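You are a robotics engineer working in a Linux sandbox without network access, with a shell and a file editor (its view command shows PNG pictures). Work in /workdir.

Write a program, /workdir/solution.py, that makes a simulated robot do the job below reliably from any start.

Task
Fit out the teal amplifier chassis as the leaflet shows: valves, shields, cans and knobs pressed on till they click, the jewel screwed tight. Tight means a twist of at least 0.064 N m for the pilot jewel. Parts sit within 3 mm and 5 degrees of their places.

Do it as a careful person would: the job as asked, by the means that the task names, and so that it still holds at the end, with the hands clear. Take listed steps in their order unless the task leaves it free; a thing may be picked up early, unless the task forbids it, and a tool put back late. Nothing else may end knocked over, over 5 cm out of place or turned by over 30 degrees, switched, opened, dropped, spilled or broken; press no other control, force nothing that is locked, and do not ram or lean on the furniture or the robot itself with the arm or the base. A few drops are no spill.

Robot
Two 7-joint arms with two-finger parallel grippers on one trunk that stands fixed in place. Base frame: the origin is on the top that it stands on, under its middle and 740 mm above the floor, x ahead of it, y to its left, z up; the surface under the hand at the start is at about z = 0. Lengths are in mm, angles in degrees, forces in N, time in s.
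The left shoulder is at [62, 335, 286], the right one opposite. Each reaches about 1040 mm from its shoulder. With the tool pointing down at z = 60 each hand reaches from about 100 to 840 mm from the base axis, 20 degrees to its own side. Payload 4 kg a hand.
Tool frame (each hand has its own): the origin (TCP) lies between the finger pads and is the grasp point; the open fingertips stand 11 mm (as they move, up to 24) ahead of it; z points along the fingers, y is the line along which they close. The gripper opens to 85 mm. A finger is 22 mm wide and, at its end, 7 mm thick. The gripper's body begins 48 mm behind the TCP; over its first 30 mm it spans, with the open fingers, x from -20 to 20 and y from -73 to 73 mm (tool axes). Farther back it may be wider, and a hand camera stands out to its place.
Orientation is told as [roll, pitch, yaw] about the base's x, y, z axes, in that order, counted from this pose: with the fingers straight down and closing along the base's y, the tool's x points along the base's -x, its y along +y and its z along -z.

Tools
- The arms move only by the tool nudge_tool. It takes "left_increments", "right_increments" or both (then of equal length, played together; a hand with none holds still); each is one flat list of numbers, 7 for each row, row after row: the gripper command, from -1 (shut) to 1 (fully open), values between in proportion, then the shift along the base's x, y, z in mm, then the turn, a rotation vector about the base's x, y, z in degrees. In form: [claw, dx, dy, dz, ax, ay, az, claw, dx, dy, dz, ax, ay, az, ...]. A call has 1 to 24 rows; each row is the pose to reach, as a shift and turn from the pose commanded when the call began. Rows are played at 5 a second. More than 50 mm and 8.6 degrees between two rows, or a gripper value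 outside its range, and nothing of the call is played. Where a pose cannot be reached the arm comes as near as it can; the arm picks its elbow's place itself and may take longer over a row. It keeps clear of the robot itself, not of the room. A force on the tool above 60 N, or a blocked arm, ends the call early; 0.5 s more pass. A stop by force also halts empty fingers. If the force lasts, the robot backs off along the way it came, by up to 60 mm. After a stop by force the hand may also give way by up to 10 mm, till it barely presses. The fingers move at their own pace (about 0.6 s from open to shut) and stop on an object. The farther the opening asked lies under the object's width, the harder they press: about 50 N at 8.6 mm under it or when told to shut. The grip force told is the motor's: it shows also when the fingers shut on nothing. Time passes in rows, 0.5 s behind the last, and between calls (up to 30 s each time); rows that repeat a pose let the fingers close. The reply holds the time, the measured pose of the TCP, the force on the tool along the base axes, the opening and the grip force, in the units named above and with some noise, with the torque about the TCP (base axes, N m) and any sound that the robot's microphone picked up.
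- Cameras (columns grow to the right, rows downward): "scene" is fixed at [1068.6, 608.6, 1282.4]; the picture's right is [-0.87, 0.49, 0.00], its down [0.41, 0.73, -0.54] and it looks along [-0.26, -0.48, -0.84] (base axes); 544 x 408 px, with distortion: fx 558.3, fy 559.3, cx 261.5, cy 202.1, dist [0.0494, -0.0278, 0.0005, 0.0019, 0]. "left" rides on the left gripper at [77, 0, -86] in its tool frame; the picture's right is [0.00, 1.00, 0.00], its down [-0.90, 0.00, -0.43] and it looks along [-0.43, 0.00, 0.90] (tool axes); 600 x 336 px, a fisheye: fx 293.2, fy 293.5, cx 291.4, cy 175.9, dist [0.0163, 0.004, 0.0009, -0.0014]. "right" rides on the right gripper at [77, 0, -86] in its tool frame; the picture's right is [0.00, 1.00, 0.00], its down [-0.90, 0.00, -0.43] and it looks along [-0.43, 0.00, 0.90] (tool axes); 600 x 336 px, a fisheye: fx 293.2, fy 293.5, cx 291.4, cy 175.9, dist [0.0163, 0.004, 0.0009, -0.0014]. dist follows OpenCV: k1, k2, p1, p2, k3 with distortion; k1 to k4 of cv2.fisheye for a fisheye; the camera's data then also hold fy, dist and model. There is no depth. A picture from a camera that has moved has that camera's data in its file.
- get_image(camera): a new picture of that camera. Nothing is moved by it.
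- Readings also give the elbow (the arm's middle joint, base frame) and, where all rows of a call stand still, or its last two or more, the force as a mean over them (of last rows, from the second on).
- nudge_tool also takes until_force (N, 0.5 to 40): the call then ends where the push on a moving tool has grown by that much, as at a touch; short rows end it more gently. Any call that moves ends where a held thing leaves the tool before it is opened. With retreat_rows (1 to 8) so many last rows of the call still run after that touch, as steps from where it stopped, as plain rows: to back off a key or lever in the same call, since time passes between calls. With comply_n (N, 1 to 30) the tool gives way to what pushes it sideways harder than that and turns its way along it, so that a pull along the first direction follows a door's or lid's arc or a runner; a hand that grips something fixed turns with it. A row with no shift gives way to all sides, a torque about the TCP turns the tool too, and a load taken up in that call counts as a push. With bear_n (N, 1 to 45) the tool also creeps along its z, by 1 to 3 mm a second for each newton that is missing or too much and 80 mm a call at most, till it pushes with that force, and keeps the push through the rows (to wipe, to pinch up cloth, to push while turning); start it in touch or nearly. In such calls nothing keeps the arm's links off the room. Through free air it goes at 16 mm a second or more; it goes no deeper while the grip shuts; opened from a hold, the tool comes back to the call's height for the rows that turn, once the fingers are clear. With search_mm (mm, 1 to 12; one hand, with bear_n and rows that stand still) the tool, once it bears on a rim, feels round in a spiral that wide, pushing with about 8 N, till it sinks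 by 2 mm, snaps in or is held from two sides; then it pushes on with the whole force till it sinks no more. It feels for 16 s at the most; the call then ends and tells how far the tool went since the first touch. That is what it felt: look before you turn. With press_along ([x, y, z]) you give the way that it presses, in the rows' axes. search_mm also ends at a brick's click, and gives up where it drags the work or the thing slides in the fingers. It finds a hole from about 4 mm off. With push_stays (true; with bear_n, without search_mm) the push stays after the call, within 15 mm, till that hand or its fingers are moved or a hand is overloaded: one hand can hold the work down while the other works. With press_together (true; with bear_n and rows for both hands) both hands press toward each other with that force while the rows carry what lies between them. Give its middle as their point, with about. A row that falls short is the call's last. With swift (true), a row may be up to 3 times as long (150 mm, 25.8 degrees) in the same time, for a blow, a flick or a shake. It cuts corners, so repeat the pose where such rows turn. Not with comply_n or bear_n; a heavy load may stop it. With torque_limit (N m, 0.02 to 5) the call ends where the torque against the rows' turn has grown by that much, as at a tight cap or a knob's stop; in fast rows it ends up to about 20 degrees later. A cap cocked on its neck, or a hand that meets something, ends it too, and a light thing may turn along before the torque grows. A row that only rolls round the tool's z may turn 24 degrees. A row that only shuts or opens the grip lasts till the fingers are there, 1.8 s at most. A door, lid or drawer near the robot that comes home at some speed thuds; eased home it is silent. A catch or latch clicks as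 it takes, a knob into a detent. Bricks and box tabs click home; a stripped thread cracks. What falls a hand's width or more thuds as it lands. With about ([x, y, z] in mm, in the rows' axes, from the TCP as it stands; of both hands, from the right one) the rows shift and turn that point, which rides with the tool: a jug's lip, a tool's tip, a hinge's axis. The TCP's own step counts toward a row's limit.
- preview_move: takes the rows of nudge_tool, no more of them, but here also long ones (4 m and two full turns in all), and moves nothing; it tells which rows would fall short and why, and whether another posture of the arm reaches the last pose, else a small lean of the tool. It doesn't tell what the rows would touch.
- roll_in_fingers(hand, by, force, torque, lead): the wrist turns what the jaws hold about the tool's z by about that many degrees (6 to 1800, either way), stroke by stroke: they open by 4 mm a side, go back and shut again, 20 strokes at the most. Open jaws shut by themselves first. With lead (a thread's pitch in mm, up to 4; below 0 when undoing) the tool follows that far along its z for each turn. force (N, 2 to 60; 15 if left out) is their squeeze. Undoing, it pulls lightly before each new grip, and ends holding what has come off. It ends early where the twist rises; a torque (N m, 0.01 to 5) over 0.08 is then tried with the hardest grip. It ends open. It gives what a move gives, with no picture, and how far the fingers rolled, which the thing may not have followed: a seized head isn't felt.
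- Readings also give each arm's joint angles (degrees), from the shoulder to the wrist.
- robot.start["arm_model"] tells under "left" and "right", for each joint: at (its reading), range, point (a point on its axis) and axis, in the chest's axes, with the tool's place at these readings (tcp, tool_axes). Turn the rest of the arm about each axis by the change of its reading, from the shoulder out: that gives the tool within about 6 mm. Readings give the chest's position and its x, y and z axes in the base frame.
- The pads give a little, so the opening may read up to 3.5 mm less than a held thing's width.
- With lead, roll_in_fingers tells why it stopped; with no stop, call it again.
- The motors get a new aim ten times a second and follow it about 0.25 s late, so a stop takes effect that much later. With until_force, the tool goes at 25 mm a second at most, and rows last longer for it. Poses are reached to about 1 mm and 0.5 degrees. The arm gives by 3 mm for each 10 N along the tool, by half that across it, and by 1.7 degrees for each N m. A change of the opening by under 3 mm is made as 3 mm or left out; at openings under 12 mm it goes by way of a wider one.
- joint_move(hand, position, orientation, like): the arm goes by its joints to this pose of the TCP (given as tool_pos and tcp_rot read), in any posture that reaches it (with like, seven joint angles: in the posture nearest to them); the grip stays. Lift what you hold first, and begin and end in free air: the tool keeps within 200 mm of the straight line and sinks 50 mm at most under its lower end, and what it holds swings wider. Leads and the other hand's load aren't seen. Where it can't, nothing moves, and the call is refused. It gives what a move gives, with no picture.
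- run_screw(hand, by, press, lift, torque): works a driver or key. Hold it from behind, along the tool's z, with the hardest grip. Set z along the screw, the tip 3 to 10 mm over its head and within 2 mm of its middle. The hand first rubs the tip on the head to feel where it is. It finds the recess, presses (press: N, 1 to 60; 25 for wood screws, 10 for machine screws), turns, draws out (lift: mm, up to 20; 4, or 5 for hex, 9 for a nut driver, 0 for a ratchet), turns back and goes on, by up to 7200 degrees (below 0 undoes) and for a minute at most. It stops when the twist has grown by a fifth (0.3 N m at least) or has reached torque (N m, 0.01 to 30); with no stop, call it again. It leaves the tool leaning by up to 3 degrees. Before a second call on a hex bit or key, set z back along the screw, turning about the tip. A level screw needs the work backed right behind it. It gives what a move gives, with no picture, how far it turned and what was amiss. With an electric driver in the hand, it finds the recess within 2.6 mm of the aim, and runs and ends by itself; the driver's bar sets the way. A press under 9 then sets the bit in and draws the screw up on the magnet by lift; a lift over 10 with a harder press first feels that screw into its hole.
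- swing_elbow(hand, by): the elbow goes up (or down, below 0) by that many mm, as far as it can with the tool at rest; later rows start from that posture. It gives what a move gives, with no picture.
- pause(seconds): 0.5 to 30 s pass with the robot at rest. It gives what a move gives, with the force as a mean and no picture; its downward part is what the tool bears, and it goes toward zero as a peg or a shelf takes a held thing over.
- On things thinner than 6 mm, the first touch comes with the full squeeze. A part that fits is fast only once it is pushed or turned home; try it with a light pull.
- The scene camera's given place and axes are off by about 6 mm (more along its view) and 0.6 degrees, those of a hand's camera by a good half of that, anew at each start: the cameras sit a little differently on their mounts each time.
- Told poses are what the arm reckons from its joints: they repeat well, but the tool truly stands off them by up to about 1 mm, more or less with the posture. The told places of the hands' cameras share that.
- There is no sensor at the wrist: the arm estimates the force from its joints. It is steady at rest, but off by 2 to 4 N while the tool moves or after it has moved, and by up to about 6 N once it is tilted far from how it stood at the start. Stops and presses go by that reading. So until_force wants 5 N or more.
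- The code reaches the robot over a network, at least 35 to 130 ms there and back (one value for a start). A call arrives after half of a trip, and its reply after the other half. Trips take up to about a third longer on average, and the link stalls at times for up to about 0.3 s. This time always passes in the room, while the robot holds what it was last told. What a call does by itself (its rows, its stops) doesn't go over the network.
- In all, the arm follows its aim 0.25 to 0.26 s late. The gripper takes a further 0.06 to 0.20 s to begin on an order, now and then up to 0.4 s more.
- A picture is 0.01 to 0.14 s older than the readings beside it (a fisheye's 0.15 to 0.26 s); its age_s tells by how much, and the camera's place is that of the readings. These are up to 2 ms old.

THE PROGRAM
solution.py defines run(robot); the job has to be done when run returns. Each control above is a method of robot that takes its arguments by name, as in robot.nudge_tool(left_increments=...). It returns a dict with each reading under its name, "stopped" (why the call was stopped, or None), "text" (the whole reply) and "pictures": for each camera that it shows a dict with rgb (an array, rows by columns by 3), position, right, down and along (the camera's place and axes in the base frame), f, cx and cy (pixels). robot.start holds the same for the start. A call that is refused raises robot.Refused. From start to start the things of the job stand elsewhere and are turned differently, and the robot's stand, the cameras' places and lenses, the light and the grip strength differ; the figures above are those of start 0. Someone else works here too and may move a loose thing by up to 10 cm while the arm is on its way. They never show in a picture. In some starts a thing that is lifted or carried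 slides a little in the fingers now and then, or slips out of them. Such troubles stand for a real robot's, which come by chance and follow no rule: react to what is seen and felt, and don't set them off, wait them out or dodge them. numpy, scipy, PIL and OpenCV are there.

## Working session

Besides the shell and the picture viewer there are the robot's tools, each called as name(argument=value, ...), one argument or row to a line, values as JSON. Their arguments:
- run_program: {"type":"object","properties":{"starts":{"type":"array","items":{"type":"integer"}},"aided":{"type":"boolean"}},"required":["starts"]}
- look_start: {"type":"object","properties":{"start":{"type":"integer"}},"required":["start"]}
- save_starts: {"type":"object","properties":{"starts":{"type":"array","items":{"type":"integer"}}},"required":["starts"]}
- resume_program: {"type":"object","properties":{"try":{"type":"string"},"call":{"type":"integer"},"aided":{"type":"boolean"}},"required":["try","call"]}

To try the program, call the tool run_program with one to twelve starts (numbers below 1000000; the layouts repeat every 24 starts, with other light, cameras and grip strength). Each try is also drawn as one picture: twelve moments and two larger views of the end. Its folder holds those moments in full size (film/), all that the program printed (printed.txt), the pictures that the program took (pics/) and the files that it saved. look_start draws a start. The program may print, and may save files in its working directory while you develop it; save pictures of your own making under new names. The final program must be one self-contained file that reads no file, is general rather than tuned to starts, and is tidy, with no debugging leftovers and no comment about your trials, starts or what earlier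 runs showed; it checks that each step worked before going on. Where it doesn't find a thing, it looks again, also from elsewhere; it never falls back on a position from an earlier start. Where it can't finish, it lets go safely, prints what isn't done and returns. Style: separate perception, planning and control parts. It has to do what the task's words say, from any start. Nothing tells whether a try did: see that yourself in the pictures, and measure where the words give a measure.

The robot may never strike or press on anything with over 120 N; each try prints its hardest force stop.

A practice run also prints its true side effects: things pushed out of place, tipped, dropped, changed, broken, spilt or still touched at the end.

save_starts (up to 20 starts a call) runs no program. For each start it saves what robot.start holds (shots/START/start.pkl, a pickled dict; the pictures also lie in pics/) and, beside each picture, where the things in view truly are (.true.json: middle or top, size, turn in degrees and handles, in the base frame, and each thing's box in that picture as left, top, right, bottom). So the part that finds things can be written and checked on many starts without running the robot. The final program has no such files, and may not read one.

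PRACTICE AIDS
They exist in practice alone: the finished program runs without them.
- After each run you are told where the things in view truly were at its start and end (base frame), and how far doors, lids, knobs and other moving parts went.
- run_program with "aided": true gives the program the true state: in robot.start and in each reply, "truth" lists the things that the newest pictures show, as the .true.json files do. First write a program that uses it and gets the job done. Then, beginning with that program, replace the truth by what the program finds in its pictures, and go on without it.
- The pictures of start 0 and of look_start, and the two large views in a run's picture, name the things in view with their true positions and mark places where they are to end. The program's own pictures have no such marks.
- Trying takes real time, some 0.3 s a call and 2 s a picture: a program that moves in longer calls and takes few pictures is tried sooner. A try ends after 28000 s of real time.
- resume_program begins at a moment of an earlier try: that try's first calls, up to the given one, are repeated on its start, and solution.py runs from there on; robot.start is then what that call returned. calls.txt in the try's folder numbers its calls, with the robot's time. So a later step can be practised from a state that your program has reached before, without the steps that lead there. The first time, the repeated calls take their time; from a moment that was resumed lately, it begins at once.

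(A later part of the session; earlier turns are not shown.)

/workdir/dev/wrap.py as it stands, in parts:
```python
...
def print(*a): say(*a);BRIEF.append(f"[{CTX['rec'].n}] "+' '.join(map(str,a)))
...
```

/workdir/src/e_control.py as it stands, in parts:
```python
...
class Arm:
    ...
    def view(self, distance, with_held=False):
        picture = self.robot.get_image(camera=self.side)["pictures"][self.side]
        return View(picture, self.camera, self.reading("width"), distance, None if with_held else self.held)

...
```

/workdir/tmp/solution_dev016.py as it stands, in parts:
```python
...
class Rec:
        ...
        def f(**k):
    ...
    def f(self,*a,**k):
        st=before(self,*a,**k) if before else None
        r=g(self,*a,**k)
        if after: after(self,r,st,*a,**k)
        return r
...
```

run_program(
  starts=[181,182,183,184,185,186,187,188,189,190,191,192],
)

```text
start 181: the program ran to its end; ended at 1892 s after 862 calls; force stops 0; side effects: none; picture: runs/065_start181/film.png
truly, at the start (base frame, mm): valve amplifier chassis middle [533.0, -16.0, 62.0], turned -99.0 degrees; small valve middle [594.0, 280.0, 22.0], turned -95.0 degrees; small valve middle [523.0, 392.0, 10.0], turned -102.0 degrees; small valve middle [594.0, 336.0, 22.0], turned 35.0 degrees; valve shield middle [625.0, 220.0, 43.0], turned -90.0 degrees; valve shield middle [629.0, 370.0, 13.0], turned -49.0 degrees; valve shield middle [528.0, -452.0, 13.0], turned 135.0 degrees; power valve middle [737.0, -317.0, 30.0], turned -109.0 degrees; power valve middle [408.0, 311.0, 24.0], turned 146.0 degrees; rectifier valve middle [727.0, -239.0, 28.0], turned 97.0 degrees; capacitor can middle [341.0, -292.0, 16.0], turned 13.0 degrees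; capacitor can middle [364.0, -193.0, 16.0], turned -62.0 degrees; control knob middle [666.0, -419.0, 22.0], turned 115.0 degrees; control knob middle [646.0, -327.0, 22.0], turned -4.0 degrees; control knob middle [674.0, 249.0, 22.0], turned -87.0 degrees; control knob middle [700.0, 152.0, 22.0], turned 24.0 degrees
truly, at the end (base frame, mm): valve amplifier chassis middle [534.0, -16.0, 62.0], turned -99.0 degrees; valve shield middle [536.0, -17.0, 88.0], turned -176.0 degrees; valve shield middle [516.0, -139.0, 88.0], turned -26.0 degrees; valve shield middle [526.0, -78.0, 88.0], turned 131.0 degrees; power valve middle [597.0, -39.0, 105.0], turned -48.0 degrees; power valve middle [586.0, -106.0, 105.0], turned -83.0 degrees; rectifier valve middle [608.0, 28.0, 98.0], turned -64.0 degrees; capacitor can middle [552.0, 123.0, 88.0], turned 92.0 degrees; capacitor can middle [542.0, 55.0, 88.0], turned -109.0 degrees; control knob middle [481.0, 43.0, 70.0], turned -110.0 degrees; control knob middle [471.0, -18.0, 70.0], turned -5.0 degrees; control knob middle [461.0, -79.0, 70.0], turned -161.0 degrees; control knob middle [451.0, -141.0, 70.0], turned 144.0 degrees; pilot jewel middle [491.0, 132.0, 71.0], turned 156.0 degrees; red patch lead middle [600.0, -496.0, 3.0]; green patch plug middle [393.0, 424.0, 7.0], turned 80.0 degrees
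All parts are fitted.

start 182: the program ran to its end; ended at 1750 s after 842 calls; force stops 0; side effects: none; picture: runs/065_start182/film.png
truly, at the start (base frame, mm): valve amplifier chassis middle [595.0, -16.0, 62.0], turned 79.0 degrees; small valve middle [512.0, 308.0, 22.0], turned -22.0 degrees; small valve middle [674.0, 255.0, 22.0], turned -93.0 degrees; small valve middle [585.0, 297.0, 22.0], turned -141.0 degrees; valve shield middle [446.0, 364.0, 18.0], turned 133.0 degrees; valve shield middle [647.0, 324.0, 25.0], turned -164.0 degrees; valve shield middle [577.0, -282.0, 25.0], turned -156.0 degrees; power valve middle [383.0, -305.0, 18.0], turned 114.0 degrees; power valve middle [475.0, 220.0, 60.0], turned -90.0 degrees; rectifier valve middle [722.0, -326.0, 28.0], turned -42.0 degrees; capacitor can middle [436.0, -489.0, 16.0], turned 44.0 degrees; capacitor can middle [657.0, -379.0, 28.0], turned 13.0 degrees; control knob middle [566.0, -456.0, 12.0], turned -56.0 degrees; control knob middle [762.0, -425.0, 15.0], turned 47.0 degrees; control knob middle [700.0, 220.0, 22.0], turned -90.0 degrees; control knob middle [575.0, 360.0, 10.0], turned 147.0 degrees
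truly, at the end (base frame, mm): valve amplifier chassis middle [596.0, -16.0, 62.0], turned 79.0 degrees; valve shield middle [594.0, -16.0, 88.0], turned 144.0 degrees; valve shield middle [618.0, 106.0, 88.0], turned 61.0 degrees; valve shield middle [606.0, 45.0, 88.0], turned -135.0 degrees; power valve middle [547.0, 75.0, 105.0], turned -72.0 degrees; power valve middle [534.0, 9.0, 105.0], turned 46.0 degrees; rectifier valve middle [521.0, -58.0, 98.0], turned 162.0 degrees; capacitor can middle [573.0, -154.0, 88.0], turned -148.0 degrees; capacitor can middle [586.0, -88.0, 88.0], turned -122.0 degrees; control knob middle [671.0, 45.0, 70.0], turned 110.0 degrees; control knob middle [659.0, -16.0, 70.0], turned 76.0 degrees; control knob middle [683.0, 105.0, 70.0], turned 39.0 degrees; control knob middle [647.0, -77.0, 70.0], turned 44.0 degrees; pilot jewel middle [634.0, -166.0, 71.0], turned 17.0 degrees; red patch lead middle [600.0, -496.0, 3.0]; green patch plug middle [393.0, 424.0, 7.0], turned 80.0 degrees
All parts are fitted.

start 183: the program ran to its end; ended at 2167 s after 995 calls; force stops 0; side effects: none; picture: runs/065_start183/film.png
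truly, at the start (base frame, mm): valve amplifier chassis middle [666.0, 1.0, 62.0], turned -91.0 degrees; small valve middle [496.0, 423.0, 10.0], turned 50.0 degrees; small valve middle [612.0, 226.0, 22.0], turned 107.0 degrees; small valve middle [532.0, 381.0, 22.0], turned 124.0 degrees; valve shield middle [697.0, 280.0, 25.0], turned -56.0 degrees; valve shield middle [651.0, 369.0, 25.0], turned -73.0 degrees; valve shield middle [569.0, -358.0, 25.0], turned 3.0 degrees; power valve middle [438.0, -180.0, 18.0], turned 177.0 degrees; power valve middle [525.0, 270.0, 60.0], turned -90.0 degrees; rectifier valve middle [424.0, -274.0, 16.0], turned -138.0 degrees; capacitor can middle [768.0, -297.0, 28.0], turned -7.0 degrees; capacitor can middle [493.0, -338.0, 28.0], turned 14.0 degrees; control knob middle [546.0, -409.0, 10.0], turned 43.0 degrees; control knob middle [792.0, -396.0, 10.0], turned 21.0 degrees; control knob middle [700.0, 232.0, 22.0], turned -66.0 degrees; control knob middle [727.0, 425.0, 12.0], turned 180.0 degrees
truly, at the end (base frame, mm): valve amplifier chassis middle [667.0, 1.0, 62.0], turned -91.0 degrees; small valve middle [667.0, -123.0, 86.0], turned -38.0 degrees; small valve middle [668.0, -61.0, 86.0], turned 162.0 degrees; small valve middle [669.0, 1.0, 86.0], turned -18.0 degrees; valve shield middle [668.0, -61.0, 88.0], turned -147.0 degrees; valve shield middle [667.0, -123.0, 88.0], turned -166.0 degrees; valve shield middle [669.0, 1.0, 88.0], turned 115.0 degrees; power valve middle [732.0, -80.0, 105.0], turned -157.0 degrees; power valve middle [733.0, -12.0, 105.0], turned 83.0 degrees; rectifier valve middle [734.0, 55.0, 98.0], turned -35.0 degrees; capacitor can middle [665.0, 73.0, 88.0], turned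 136.0 degrees; capacitor can middle [666.0, 141.0, 88.0], turned 162.0 degrees; control knob middle [605.0, -10.0, 70.0], turned -43.0 degrees; control knob middle [604.0, -72.0, 70.0], turned -8.0 degrees; control knob middle [606.0, 52.0, 70.0], turned 97.0 degrees; control knob middle [603.0, -134.0, 70.0], turned -17.0 degrees
pilot jewel: the part has slid in the fingers
pilot jewel: no part is at hand
All parts are fitted.

start 184: the program ran to its end; ended at 1888 s after 922 calls; force stops 0; side effects: none; picture: runs/065_start184/film.png
truly, at the start (base frame, mm): valve amplifier chassis middle [674.0, 55.0, 62.0], turned -168.0 degrees; small valve middle [701.0, 261.0, 22.0], turned 106.0 degrees; small valve middle [691.0, 390.0, 22.0], turned -66.0 degrees; small valve middle [568.0, 262.0, 22.0], turned -92.0 degrees; valve shield middle [633.0, 272.0, 25.0], turned -98.0 degrees; valve shield middle [538.0, 454.0, 21.0], turned 178.0 degrees; valve shield middle [751.0, -260.0, 25.0], turned -137.0 degrees; power valve middle [733.0, -340.0, 18.0], turned -91.0 degrees; power valve middle [755.0, 406.0, 30.0], turned -19.0 degrees; rectifier valve middle [642.0, -365.0, 16.0], turned -80.0 degrees; capacitor can middle [747.0, -144.0, 28.0], turned -139.0 degrees; capacitor can middle [826.0, -213.0, 28.0], turned -94.0 degrees; control knob middle [539.0, -182.0, 22.0], turned 30.0 degrees; control knob middle [531.0, -353.0, 10.0], turned -40.0 degrees; control knob middle [643.0, 468.0, 10.0], turned 150.0 degrees; control knob middle [772.0, 304.0, 22.0], turned -54.0 degrees
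truly, at the end (base frame, mm): valve amplifier chassis middle [675.0, 54.0, 62.0], turned -168.0 degrees; small valve middle [615.0, 39.0, 86.0], turned 150.0 degrees; small valve middle [555.0, 26.0, 86.0], turned 102.0 degrees; small valve middle [676.0, 53.0, 86.0], turned 102.0 degrees; valve shield middle [615.0, 39.0, 88.0], turned 101.0 degrees; valve shield middle [554.0, 26.0, 88.0], turned -147.0 degrees; valve shield middle [676.0, 53.0, 88.0], turned 57.0 degrees; power valve middle [611.0, -27.0, 105.0], turned -86.0 degrees; power valve middle [678.0, -13.0, 105.0], turned -101.0 degrees; rectifier valve middle [744.0, 2.0, 98.0], turned 116.0 degrees; capacitor can middle [811.0, 89.0, 88.0], turned 78.0 degrees; capacitor can middle [745.0, 74.0, 88.0], turned 78.0 degrees; control knob middle [711.0, 126.0, 70.0], turned -60.0 degrees; control knob middle [529.0, 86.0, 70.0], turned -51.0 degrees; control knob middle [589.0, 99.0, 70.0], turned 129.0 degrees; control knob middle [650.0, 112.0, 70.0], turned 170.0 degrees
All parts are fitted.

start 185: the program ran to its end; ended at 2280 s after 1094 calls; force stops 0; side effects: none; picture: runs/065_start185/film.png
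truly, at the start (base frame, mm): valve amplifier chassis middle [567.0, 51.0, 62.0], turned -4.0 degrees; small valve middle [443.0, 327.0, 22.0], turned 71.0 degrees; small valve middle [594.0, 357.0, 10.0], turned -113.0 degrees; small valve middle [608.0, 194.0, 22.0], turned 84.0 degrees; valve shield middle [585.0, 250.0, 25.0], turned 133.0 degrees; valve shield middle [665.0, 261.0, 25.0], turned 88.0 degrees; valve shield middle [544.0, -257.0, 25.0], turned -119.0 degrees; power valve middle [625.0, -465.0, 20.0], turned 179.0 degrees; power valve middle [475.0, 220.0, 60.0], turned -90.0 degrees; rectifier valve middle [332.0, -257.0, 16.0], turned -8.0 degrees; capacitor can middle [739.0, -449.0, 16.0], turned -147.0 degrees; capacitor can middle [442.0, -347.0, 27.0], turned -94.0 degrees; control knob middle [503.0, -330.0, 22.0], turned 5.0 degrees; control knob middle [490.0, -442.0, 12.0], turned 178.0 degrees; control knob middle [520.0, 360.0, 10.0], turned -159.0 degrees; control knob middle [703.0, 360.0, 10.0], turned 139.0 degrees
truly, at the end (base frame, mm): valve amplifier chassis middle [568.0, 51.0, 62.0], turned -4.0 degrees; small valve middle [630.0, 48.0, 86.0], turned -61.0 degrees; small valve middle [568.0, 53.0, 86.0], turned -62.0 degrees; valve shield middle [692.0, 44.0, 88.0], turned -70.0 degrees; valve shield middle [568.0, 53.0, 88.0], turned -54.0 degrees; valve shield middle [630.0, 49.0, 88.0], turned -168.0 degrees; power valve middle [585.0, 116.0, 105.0], turned 6.0 degrees; power valve middle [653.0, 111.0, 105.0], turned -59.0 degrees; rectifier valve middle [517.0, 121.0, 98.0], turned -2.0 degrees; capacitor can middle [428.0, 58.0, 88.0], turned -146.0 degrees; capacitor can middle [496.0, 53.0, 88.0], turned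 -142.0 degrees; control knob middle [699.0, -21.0, 70.0], turned -100.0 degrees; control knob middle [513.0, -7.0, 70.0], turned 28.0 degrees; control knob middle [575.0, -12.0, 70.0], turned 155.0 degrees; control knob middle [637.0, -16.0, 70.0], turned 63.0 degrees; pilot jewel middle [423.0, -4.0, 71.0], turned 16.0 degrees
capacitor can: the part slipped out
pilot jewel: the part slipped out
All parts are fitted.

start 186: the program ran to its end; ended at 1988 s after 922 calls; force stops 0; side effects: none; picture: runs/065_start186/film.png
truly, at the start (base frame, mm): valve amplifier chassis middle [615.0, 10.0, 62.0], turned 90.0 degrees; small valve middle [574.0, 418.0, 10.0], turned 61.0 degrees; small valve middle [647.0, 234.0, 22.0], turned 56.0 degrees; small valve middle [497.0, 424.0, 10.0], turned 151.0 degrees; valve shield middle [607.0, 219.0, 25.0], turned -113.0 degrees; valve shield middle [645.0, 369.0, 25.0], turned -140.0 degrees; valve shield middle [585.0, -293.0, 25.0], turned -92.0 degrees; power valve middle [519.0, -440.0, 18.0], turned -82.0 degrees; power valve middle [525.0, 270.0, 60.0], turned -90.0 degrees; rectifier valve middle [736.0, -388.0, 16.0], turned 88.0 degrees; capacitor can middle [356.0, -221.0, 16.0], turned 153.0 degrees; capacitor can middle [465.0, -209.0, 23.0], turned 147.0 degrees; control knob middle [552.0, -219.0, 22.0], turned -137.0 degrees; control knob middle [814.0, -196.0, 15.0], turned -23.0 degrees; control knob middle [751.0, 253.0, 22.0], turned 55.0 degrees; control knob middle [720.0, 339.0, 22.0], turned -5.0 degrees
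truly, at the end (base frame, mm): valve amplifier chassis middle [616.0, 9.0, 62.0], turned 90.0 degrees; small valve middle [614.0, 71.0, 86.0], turned 71.0 degrees; small valve middle [614.0, 9.0, 86.0], turned -66.0 degrees; valve shield middle [614.0, 71.0, 88.0], turned 40.0 degrees; valve shield middle [614.0, 133.0, 88.0], turned -179.0 degrees; valve shield middle [614.0, 9.0, 88.0], turned 73.0 degrees; power valve middle [550.0, 90.0, 105.0], turned 23.0 degrees; power valve middle [550.0, 22.0, 105.0], turned -110.0 degrees; rectifier valve middle [550.0, -46.0, 98.0], turned 154.0 degrees; capacitor can middle [620.0, -131.0, 88.0], turned -144.0 degrees; capacitor can middle [620.0, -63.0, 88.0], turned -77.0 degrees; control knob middle [678.0, 83.0, 70.0], turned -179.0 degrees; control knob middle [678.0, 145.0, 70.0], turned -7.0 degrees; control knob middle [678.0, -41.0, 70.0], turned 27.0 degrees; control knob middle [678.0, 21.0, 70.0], turned -95.0 degrees; pilot jewel middle [682.0, -131.0, 71.0], turned 77.0 degrees
rectifier valve: the part slipped out
valve shield: the part slipped out
All parts are fitted.

start 187: the program ran to its end; ended at 2470 s after 1119 calls; force stops 0; side effects: none; picture: runs/065_start187/film.png
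truly, at the start (base frame, mm): valve amplifier chassis middle [644.0, 25.0, 62.0], turned 175.0 degrees; small valve middle [550.0, 261.0, 22.0], turned 13.0 degrees; small valve middle [753.0, 180.0, 22.0], turned -3.0 degrees; small valve middle [724.0, 221.0, 22.0], turned -22.0 degrees; valve shield middle [560.0, 364.0, 19.0], turned 21.0 degrees; valve shield middle [662.0, 330.0, 25.0], turned 143.0 degrees; valve shield middle [554.0, -453.0, 13.0], turned -48.0 degrees; power valve middle [832.0, -276.0, 21.0], turned -90.0 degrees; power valve middle [610.0, 385.0, 18.0], turned 85.0 degrees; rectifier valve middle [452.0, -242.0, 16.0], turned -150.0 degrees; capacitor can middle [458.0, -301.0, 21.0], turned -132.0 degrees; capacitor can middle [647.0, -276.0, 28.0], turned 180.0 degrees; control knob middle [816.0, -241.0, 10.0], turned 125.0 degrees; control knob middle [727.0, -419.0, 22.0], turned -67.0 degrees; control knob middle [564.0, 208.0, 22.0], turned 134.0 degrees; control knob middle [700.0, 275.0, 22.0], turned 81.0 degrees
truly, at the end (base frame, mm): valve amplifier chassis middle [645.0, 24.0, 62.0], turned 175.0 degrees; small valve middle [583.0, 28.0, 86.0], turned 71.0 degrees; small valve middle [521.0, 33.0, 86.0], turned 161.0 degrees; valve shield middle [583.0, 28.0, 88.0], turned -114.0 degrees; valve shield middle [645.0, 22.0, 88.0], turned 58.0 degrees; valve shield middle [521.0, 33.0, 88.0], turned -12.0 degrees; power valve middle [627.0, -41.0, 105.0], turned 121.0 degrees; power valve middle [559.0, -35.0, 105.0], turned 142.0 degrees; rectifier valve middle [695.0, -47.0, 98.0], turned -10.0 degrees; capacitor can middle [717.0, 22.0, 88.0], turned -139.0 degrees; capacitor can middle [785.0, 16.0, 88.0], turned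 98.0 degrees; control knob middle [515.0, 98.0, 70.0], turned 52.0 degrees; control knob middle [576.0, 92.0, 70.0], turned 175.0 degrees; control knob middle [638.0, 87.0, 70.0], turned 178.0 degrees; control knob middle [700.0, 82.0, 70.0], turned 18.0 degrees; pilot jewel middle [790.0, 78.0, 71.0], turned -6.0 degrees
rectifier valve: the part slipped out
small valve: the part is not where it was
small valve: the part is not where it was
small valve: something is in the fingers' way
capacitor can: the part slipped out
All parts are fitted.

start 188: the program ran to its end; ended at 1755 s after 854 calls; force stops 0; side effects: none; picture: runs/065_start188/film.png
truly, at the start (base frame, mm): valve amplifier chassis middle [535.0, -63.0, 62.0], turned -96.0 degrees; small valve middle [444.0, 365.0, 12.0], turned 151.0 degrees; small valve middle [603.0, 368.0, 10.0], turned 38.0 degrees; small valve middle [515.0, 321.0, 22.0], turned 31.0 degrees; valve shield middle [689.0, 225.0, 25.0], turned 110.0 degrees; valve shield middle [435.0, 282.0, 25.0], turned 168.0 degrees; valve shield middle [624.0, -323.0, 25.0], turned -91.0 degrees; power valve middle [475.0, -375.0, 60.0], turned -90.0 degrees; power valve middle [475.0, 220.0, 60.0], turned -90.0 degrees; rectifier valve middle [342.0, -282.0, 16.0], turned -32.0 degrees; capacitor can middle [765.0, -442.0, 16.0], turned 78.0 degrees; capacitor can middle [492.0, -453.0, 16.0], turned 124.0 degrees; control knob middle [672.0, -464.0, 10.0], turned 83.0 degrees; control knob middle [767.0, -268.0, 10.0], turned -134.0 degrees; control knob middle [633.0, 364.0, 10.0], turned 45.0 degrees; control knob middle [697.0, 159.0, 22.0], turned -9.0 degrees
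truly, at the end (base frame, mm): valve amplifier chassis middle [536.0, -63.0, 62.0], turned -96.0 degrees; valve shield middle [531.0, -125.0, 88.0], turned 177.0 degrees; valve shield middle [538.0, -64.0, 88.0], turned 152.0 degrees; valve shield middle [525.0, -187.0, 88.0], turned -8.0 degrees; power valve middle [600.0, -82.0, 105.0], turned 167.0 degrees; power valve middle [593.0, -150.0, 105.0], turned 20.0 degrees; rectifier valve middle [608.0, -15.0, 98.0], turned -139.0 degrees; capacitor can middle [547.0, 76.0, 88.0], turned 150.0 degrees; capacitor can middle [540.0, 9.0, 88.0], turned 150.0 degrees; control knob middle [460.0, -192.0, 70.0], turned 98.0 degrees; control knob middle [466.0, -130.0, 70.0], turned 156.0 degrees; control knob middle [473.0, -69.0, 70.0], turned -30.0 degrees; control knob middle [480.0, -7.0, 70.0], turned 167.0 degrees; pilot jewel middle [485.0, 83.0, 71.0], turned -156.0 degrees; red patch lead middle [600.0, -496.0, 3.0]; green patch plug middle [393.0, 424.0, 7.0], turned 80.0 degrees
All parts are fitted.

start 189: the program ran to its end; ended at 1865 s after 901 calls; force stops 0; side effects: none; picture: runs/065_start189/film.png
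truly, at the start (base frame, mm): valve amplifier chassis middle [615.0, -40.0, 62.0], turned 90.0 degrees; small valve middle [574.0, 257.0, 22.0], turned 148.0 degrees; small valve middle [713.0, 279.0, 22.0], turned -6.0 degrees; small valve middle [690.0, 232.0, 22.0], turned 23.0 degrees; valve shield middle [683.0, 376.0, 15.0], turned -165.0 degrees; valve shield middle [511.0, 355.0, 21.0], turned 132.0 degrees; valve shield middle [705.0, -422.0, 25.0], turned -83.0 degrees; power valve middle [706.0, -461.0, 18.0], turned 88.0 degrees; power valve middle [525.0, 220.0, 60.0], turned -90.0 degrees; rectifier valve middle [773.0, -368.0, 28.0], turned 112.0 degrees; capacitor can middle [553.0, -348.0, 28.0], turned 25.0 degrees; capacitor can middle [425.0, -370.0, 16.0], turned -151.0 degrees; control knob middle [568.0, -272.0, 22.0], turned -130.0 degrees; control knob middle [812.0, -265.0, 16.0], turned 169.0 degrees; control knob middle [751.0, 323.0, 22.0], turned 142.0 degrees; control knob middle [689.0, 187.0, 22.0], turned -7.0 degrees
truly, at the end (base frame, mm): valve amplifier chassis middle [616.0, -40.0, 62.0], turned 90.0 degrees; valve shield middle [614.0, 22.0, 88.0], turned -143.0 degrees; valve shield middle [614.0, 84.0, 88.0], turned -118.0 degrees; valve shield middle [614.0, -40.0, 88.0], turned -113.0 degrees; power valve middle [550.0, 39.0, 105.0], turned 127.0 degrees; power valve middle [550.0, -28.0, 105.0], turned -29.0 degrees; rectifier valve middle [550.0, -96.0, 98.0], turned 130.0 degrees; capacitor can middle [620.0, -180.0, 88.0], turned -63.0 degrees; capacitor can middle [620.0, -112.0, 88.0], turned 78.0 degrees; control knob middle [678.0, -90.0, 70.0], turned 169.0 degrees; control knob middle [678.0, 96.0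, 70.0], turned -107.0 degrees; control knob middle [678.0, -28.0, 70.0], turned 106.0 degrees; control knob middle [678.0, 34.0, 70.0], turned -169.0 degrees; pilot jewel middle [682.0, -180.0, 71.0], turned -164.0 degrees; green patch plug middle [443.0, 424.0, 7.0], turned 80.0 degrees; orange band t-shirt middle [306.0, -445.0, 40.0], its own corners (two of the hem, then the upper outer ends) [[304.0, -375.0, 1.0], [338.0, -454.0, 2.0], [209.0, -456.0, 1.0], [376.0, -387.0, 1.0]], the middle of its top edge [248.0, -518.0, 9.0], 16% lying open
small valve: the part is not where it was
valve shield: the part is not where it was
valve shield: something is in the part's way
All parts are fitted.

start 190: the program ran to its end; ended at 1710 s after 852 calls; force stops 0; side effects: none; picture: runs/065_start190/film.png
truly, at the start (base frame, mm): valve amplifier chassis middle [615.0, -77.0, 62.0], turned 86.0 degrees; small valve middle [702.0, 199.0, 22.0], turned -24.0 degrees; small valve middle [662.0, 281.0, 22.0], turned -108.0 degrees; small valve middle [438.0, 169.0, 22.0], turned -98.0 degrees; valve shield middle [577.0, 173.0, 25.0], turned -43.0 degrees; valve shield middle [520.0, 340.0, 25.0], turned 28.0 degrees; valve shield middle [623.0, -457.0, 15.0], turned -179.0 degrees; power valve middle [632.0, -314.0, 30.0], turned 161.0 degrees; power valve middle [649.0, 154.0, 30.0], turned -28.0 degrees; rectifier valve middle [362.0, -290.0, 16.0], turned 36.0 degrees; capacitor can middle [456.0, -443.0, 21.0], turned -91.0 degrees; capacitor can middle [383.0, -364.0, 16.0], turned -119.0 degrees; control knob middle [580.0, -358.0, 22.0], turned 65.0 degrees; control knob middle [735.0, -443.0, 10.0], turned -170.0 degrees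; control knob middle [507.0, 159.0, 22.0], turned -147.0 degrees; control knob middle [644.0, 354.0, 16.0], turned 45.0 degrees
truly, at the end (base frame, mm): valve amplifier chassis middle [616.0, -77.0, 62.0], turned 86.0 degrees; small valve middle [614.0, -77.0, 86.0], turned 32.0 degrees; valve shield middle [614.0, -77.0, 88.0], turned -109.0 degrees; valve shield middle [619.0, -15.0, 88.0], turned 57.0 degrees; valve shield middle [623.0, 47.0, 88.0], turned -144.0 degrees; power valve middle [556.0, 8.0, 105.0], turned -73.0 degrees; power valve middle [551.0, -60.0, 105.0], turned -153.0 degrees; rectifier valve middle [546.0, -128.0, 98.0], turned -8.0 degrees; capacitor can middle [609.0, -217.0, 88.0], turned 129.0 degrees; capacitor can middle [614.0, -149.0, 88.0], turned 17.0 degrees; control knob middle [683.0, -8.0, 70.0], turned -178.0 degrees; control knob middle [688.0, 54.0, 70.0], turned -79.0 degrees; control knob middle [679.0, -69.0, 70.0], turned 87.0 degrees; control knob middle [674.0, -131.0, 70.0], turned 171.0 degrees; pilot jewel middle [671.0, -221.0, 71.0], turned 115.0 degrees; red patch lead middle [600.0, -496.0, 3.0]
All parts are fitted.

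start 191: the program ran to its end; ended at 1998 s after 974 calls; force stops 1, the hardest at 60 N; side effects: none; picture: runs/065_start191/film.png
truly, at the start (base frame, mm): valve amplifier chassis middle [627.0, 27.0, 62.0], turned 66.0 degrees; small valve middle [584.0, 409.0, 15.0], turned 28.0 degrees; small valve middle [524.0, 405.0, 16.0], turned 143.0 degrees; small valve middle [748.0, 380.0, 22.0], turned 1.0 degrees; valve shield middle [624.0, 364.0, 25.0], turned -115.0 degrees; valve shield middle [683.0, 412.0, 13.0], turned -178.0 degrees; valve shield middle [622.0, -273.0, 25.0], turned 134.0 degrees; power valve middle [653.0, -408.0, 25.0], turned -65.0 degrees; power valve middle [525.0, 270.0, 60.0], turned -90.0 degrees; rectifier valve middle [729.0, -282.0, 28.0], turned -174.0 degrees; capacitor can middle [784.0, -393.0, 16.0], turned 56.0 degrees; capacitor can middle [486.0, -411.0, 16.0], turned -156.0 degrees; control knob middle [579.0, -369.0, 22.0], turned -2.0 degrees; control knob middle [814.0, -228.0, 10.0], turned 84.0 degrees; control knob middle [617.0, 301.0, 22.0], turned -90.0 degrees; control knob middle [701.0, 357.0, 22.0], turned 79.0 degrees
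truly, at the end (base frame, mm): valve amplifier chassis middle [628.0, 27.0, 62.0], turned 66.0 degrees; small valve middle [652.0, 84.0, 86.0], turned 59.0 degrees; small valve middle [626.0, 28.0, 86.0], turned -124.0 degrees; valve shield middle [652.0, 84.0, 88.0], turned -56.0 degrees; valve shield middle [626.0, 28.0, 88.0], turned -101.0 degrees; valve shield middle [677.0, 141.0, 88.0], turned -95.0 degrees; power valve middle [573.0, 65.0, 105.0], turned 3.0 degrees; power valve middle [601.0, 127.0, 105.0], turned -140.0 degrees; rectifier valve middle [545.0, 2.0, 98.0], turned 161.0 degrees; capacitor can middle [602.0, -41.0, 88.0], turned 169.0 degrees; capacitor can middle [575.0, -103.0, 88.0], turned -45.0 degrees; control knob middle [690.0, 12.0, 70.0], turned -99.0 degrees; control knob middle [740.0, 126.0, 70.0], turned 154.0 degrees; control knob middle [715.0, 69.0, 70.0], turned -15.0 degrees; control knob middle [664.0, -44.0, 70.0], turned 80.0 degrees; pilot jewel middle [631.0, -128.0, 71.0], turned 96.0 degrees
control knob: the part is not where it was
control knob: the part is not where it was
All parts are fitted.

start 192: the program ran to its end; ended at 1986 s after 927 calls; force stops 0; side effects: none; picture: runs/065_start192/film.png
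truly, at the start (base frame, mm): valve amplifier chassis middle [580.0, 24.0, 62.0], turned 13.0 degrees; small valve middle [463.0, 369.0, 10.0], turned 87.0 degrees; small valve middle [671.0, 194.0, 22.0], turned 172.0 degrees; small valve middle [679.0, 272.0, 22.0], turned 97.0 degrees; valve shield middle [618.0, 274.0, 25.0], turned 146.0 degrees; valve shield middle [624.0, 328.0, 25.0], turned -59.0 degrees; valve shield middle [450.0, -268.0, 25.0], turned 153.0 degrees; power valve middle [510.0, -462.0, 18.0], turned 136.0 degrees; power valve middle [539.0, 382.0, 18.0], turned 92.0 degrees; rectifier valve middle [614.0, -441.0, 16.0], turned -83.0 degrees; capacitor can middle [567.0, -335.0, 28.0], turned -75.0 degrees; capacitor can middle [689.0, -451.0, 16.0], turned -179.0 degrees; control knob middle [749.0, -433.0, 16.0], turned -127.0 degrees; control knob middle [727.0, -292.0, 22.0], turned -12.0 degrees; control knob middle [497.0, 266.0, 22.0], turned 31.0 degrees; control knob middle [691.0, 371.0, 12.0], turned -179.0 degrees
truly, at the end (base frame, mm): valve amplifier chassis middle [581.0, 24.0, 62.0], turned 13.0 degrees; small valve middle [641.0, 40.0, 86.0], turned -83.0 degrees; small valve middle [580.0, 26.0, 86.0], turned -139.0 degrees; valve shield middle [701.0, 55.0, 88.0], turned 56.0 degrees; valve shield middle [641.0, 40.0, 88.0], turned -36.0 degrees; valve shield middle [581.0, 26.0, 88.0], turned -54.0 degrees; power valve middle [578.0, 91.0, 105.0], turned -113.0 degrees; power valve middle [644.0, 107.0, 105.0], turned 48.0 degrees; rectifier valve middle [511.0, 76.0, 98.0], turned -7.0 degrees; capacitor can middle [446.0, -12.0, 88.0], turned -138.0 degrees; capacitor can middle [512.0, 4.0, 88.0], turned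 -63.0 degrees; control knob middle [607.0, -34.0, 70.0], turned -6.0 degrees; control knob middle [667.0, -19.0, 70.0], turned 31.0 degrees; control knob middle [728.0, -5.0, 70.0], turned 61.0 degrees; control knob middle [547.0, -48.0, 70.0], turned 127.0 degrees; pilot jewel middle [460.0, -73.0, 71.0], turned 59.0 degrees
control knob: no part is at hand
All parts are fitted.
```

View /workdir/runs/065_start183/film.png

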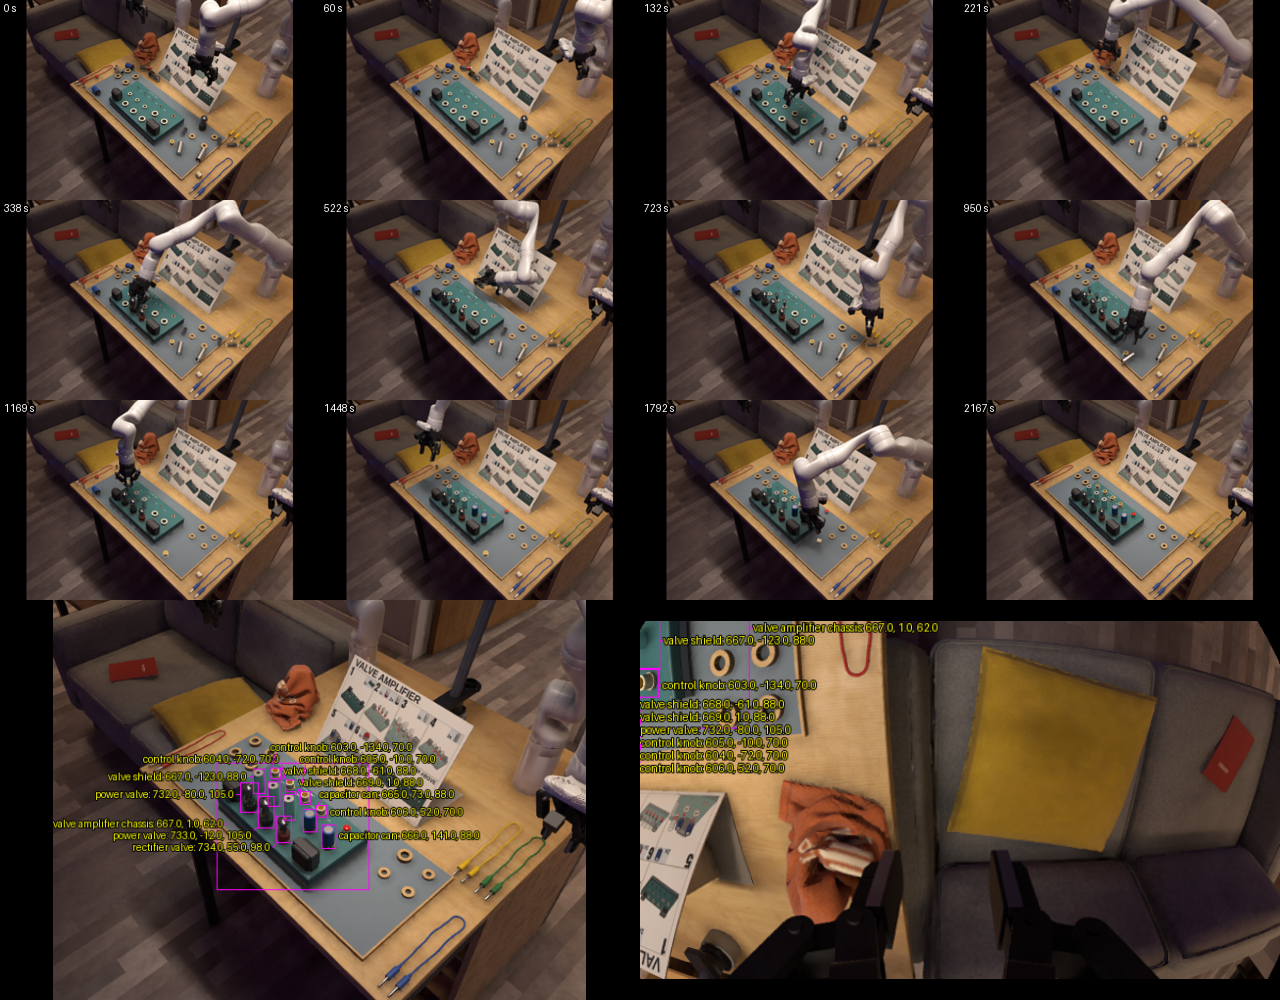

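```bash
cd /workdir && cp solution.py tmp/sol_065_clean.py && ls runs/065_start183 runs/065_start183/film && ls runs/065_start183/pics | tail -5 && tail -30 runs/065_start183/calls.txt | cut -c1-200; grep -n -i "force" runs/065_start191/calls.txt | grep -v until_force | head
```

```text
runs/065_start183:
calls.txt
film
film.png
pics
printed.txt
solution.py

runs/065_start183/film:
00_0s.png
01_60s.png
02_132s.png
03_221s.png
04_338s.png
05_522s.png
06_723s.png
07_950s.png
08_1169s.png
09_1448s.png
10_1792s.png
11_2167s.png
987_left.png
991_left.json
991_left.png
998_left.json
998_left.png
966 2052.2 s roll_in_fingers
967 2055.7 s nudge_tool
968 2062.9 s roll_in_fingers
969 2066.3 s nudge_tool
970 2073.8 s roll_in_fingers
971 2077.2 s nudge_tool
972 2084.8 s roll_in_fingers
973 2088.2 s nudge_tool
974 2095.7 s roll_in_fingers
975 2099.1 s nudge_tool
976 2113.2 s roll_in_fingers
977 2116.6 s nudge_tool
978 2127.5 s roll_in_fingers
979 2128.9 s nudge_tool
980 2132.8 s nudge_tool
981 2132.9 s get_image
982 2138.4 s nudge_tool
983 2141.4 s nudge_tool
984 2141.5 s get_image
985 2144.3 s nudge_tool
986 2144.4 s get_image
987 2148.9 s nudge_tool
988 2149.0 s get_image
989 2152.8 s nudge_tool
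990 2152.9 s get_image
991 2158.1 s nudge_tool
992 2158.2 s get_image
993 2159.5 s nudge_tool
994 2161.3 s nudge_tool
995 2166.5 s nudge_tool
```

```bash
cd /workdir && python3 - <<'E'
import glob,cv2,numpy as np,re
rows=[]
for s in (183,184):
    fs=sorted(glob.glob(f'runs/065_start{s}/pics/*.png'),key=lambda f:int(re.findall(r'/(\d+)_',f)[-1]))
    print(s,[f.split('/')[-1] for f in fs[-7:]])
    ims=[cv2.imread(f) for f in fs[-6:]]
    ims=[cv2.resize(i,(600,336)) for i in ims]
    rows+= [np.hstack(ims[:3]),np.hstack(ims[3:])]
cv2.imwrite('tmp/view.png',np.vstack(rows))
E
cat runs/065_start191/printed.txt; sed -n 1,5p runs/065_start191/calls.txt; grep -c . runs/065_start191/calls.txt; grep -v -E "s (nudge_tool|get_image|roll_in_fingers|joint_move|pause|preview_move|swing_elbow)$" runs/065_start191/calls.txt | head
```

```text
183 ['1013_left.png', '1047_left.png', '1050_left.png', '1052_left.png', '1054_left.png', '1056_left.png', '1058_left.png']
184 ['949_right.png', '970_left.png', '972_left.png', '974_left.png', '976_left.png', '979_left.png', '983_left.png']
control knob: the part is not where it was
control knob: the part is not where it was
All parts are fitted.
1 5.4 s nudge_tool
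2 7.3 s nudge_tool
3 8.3 s nudge_tool
4 13.7 s nudge_tool
5 15.6 s nudge_tool
974
```

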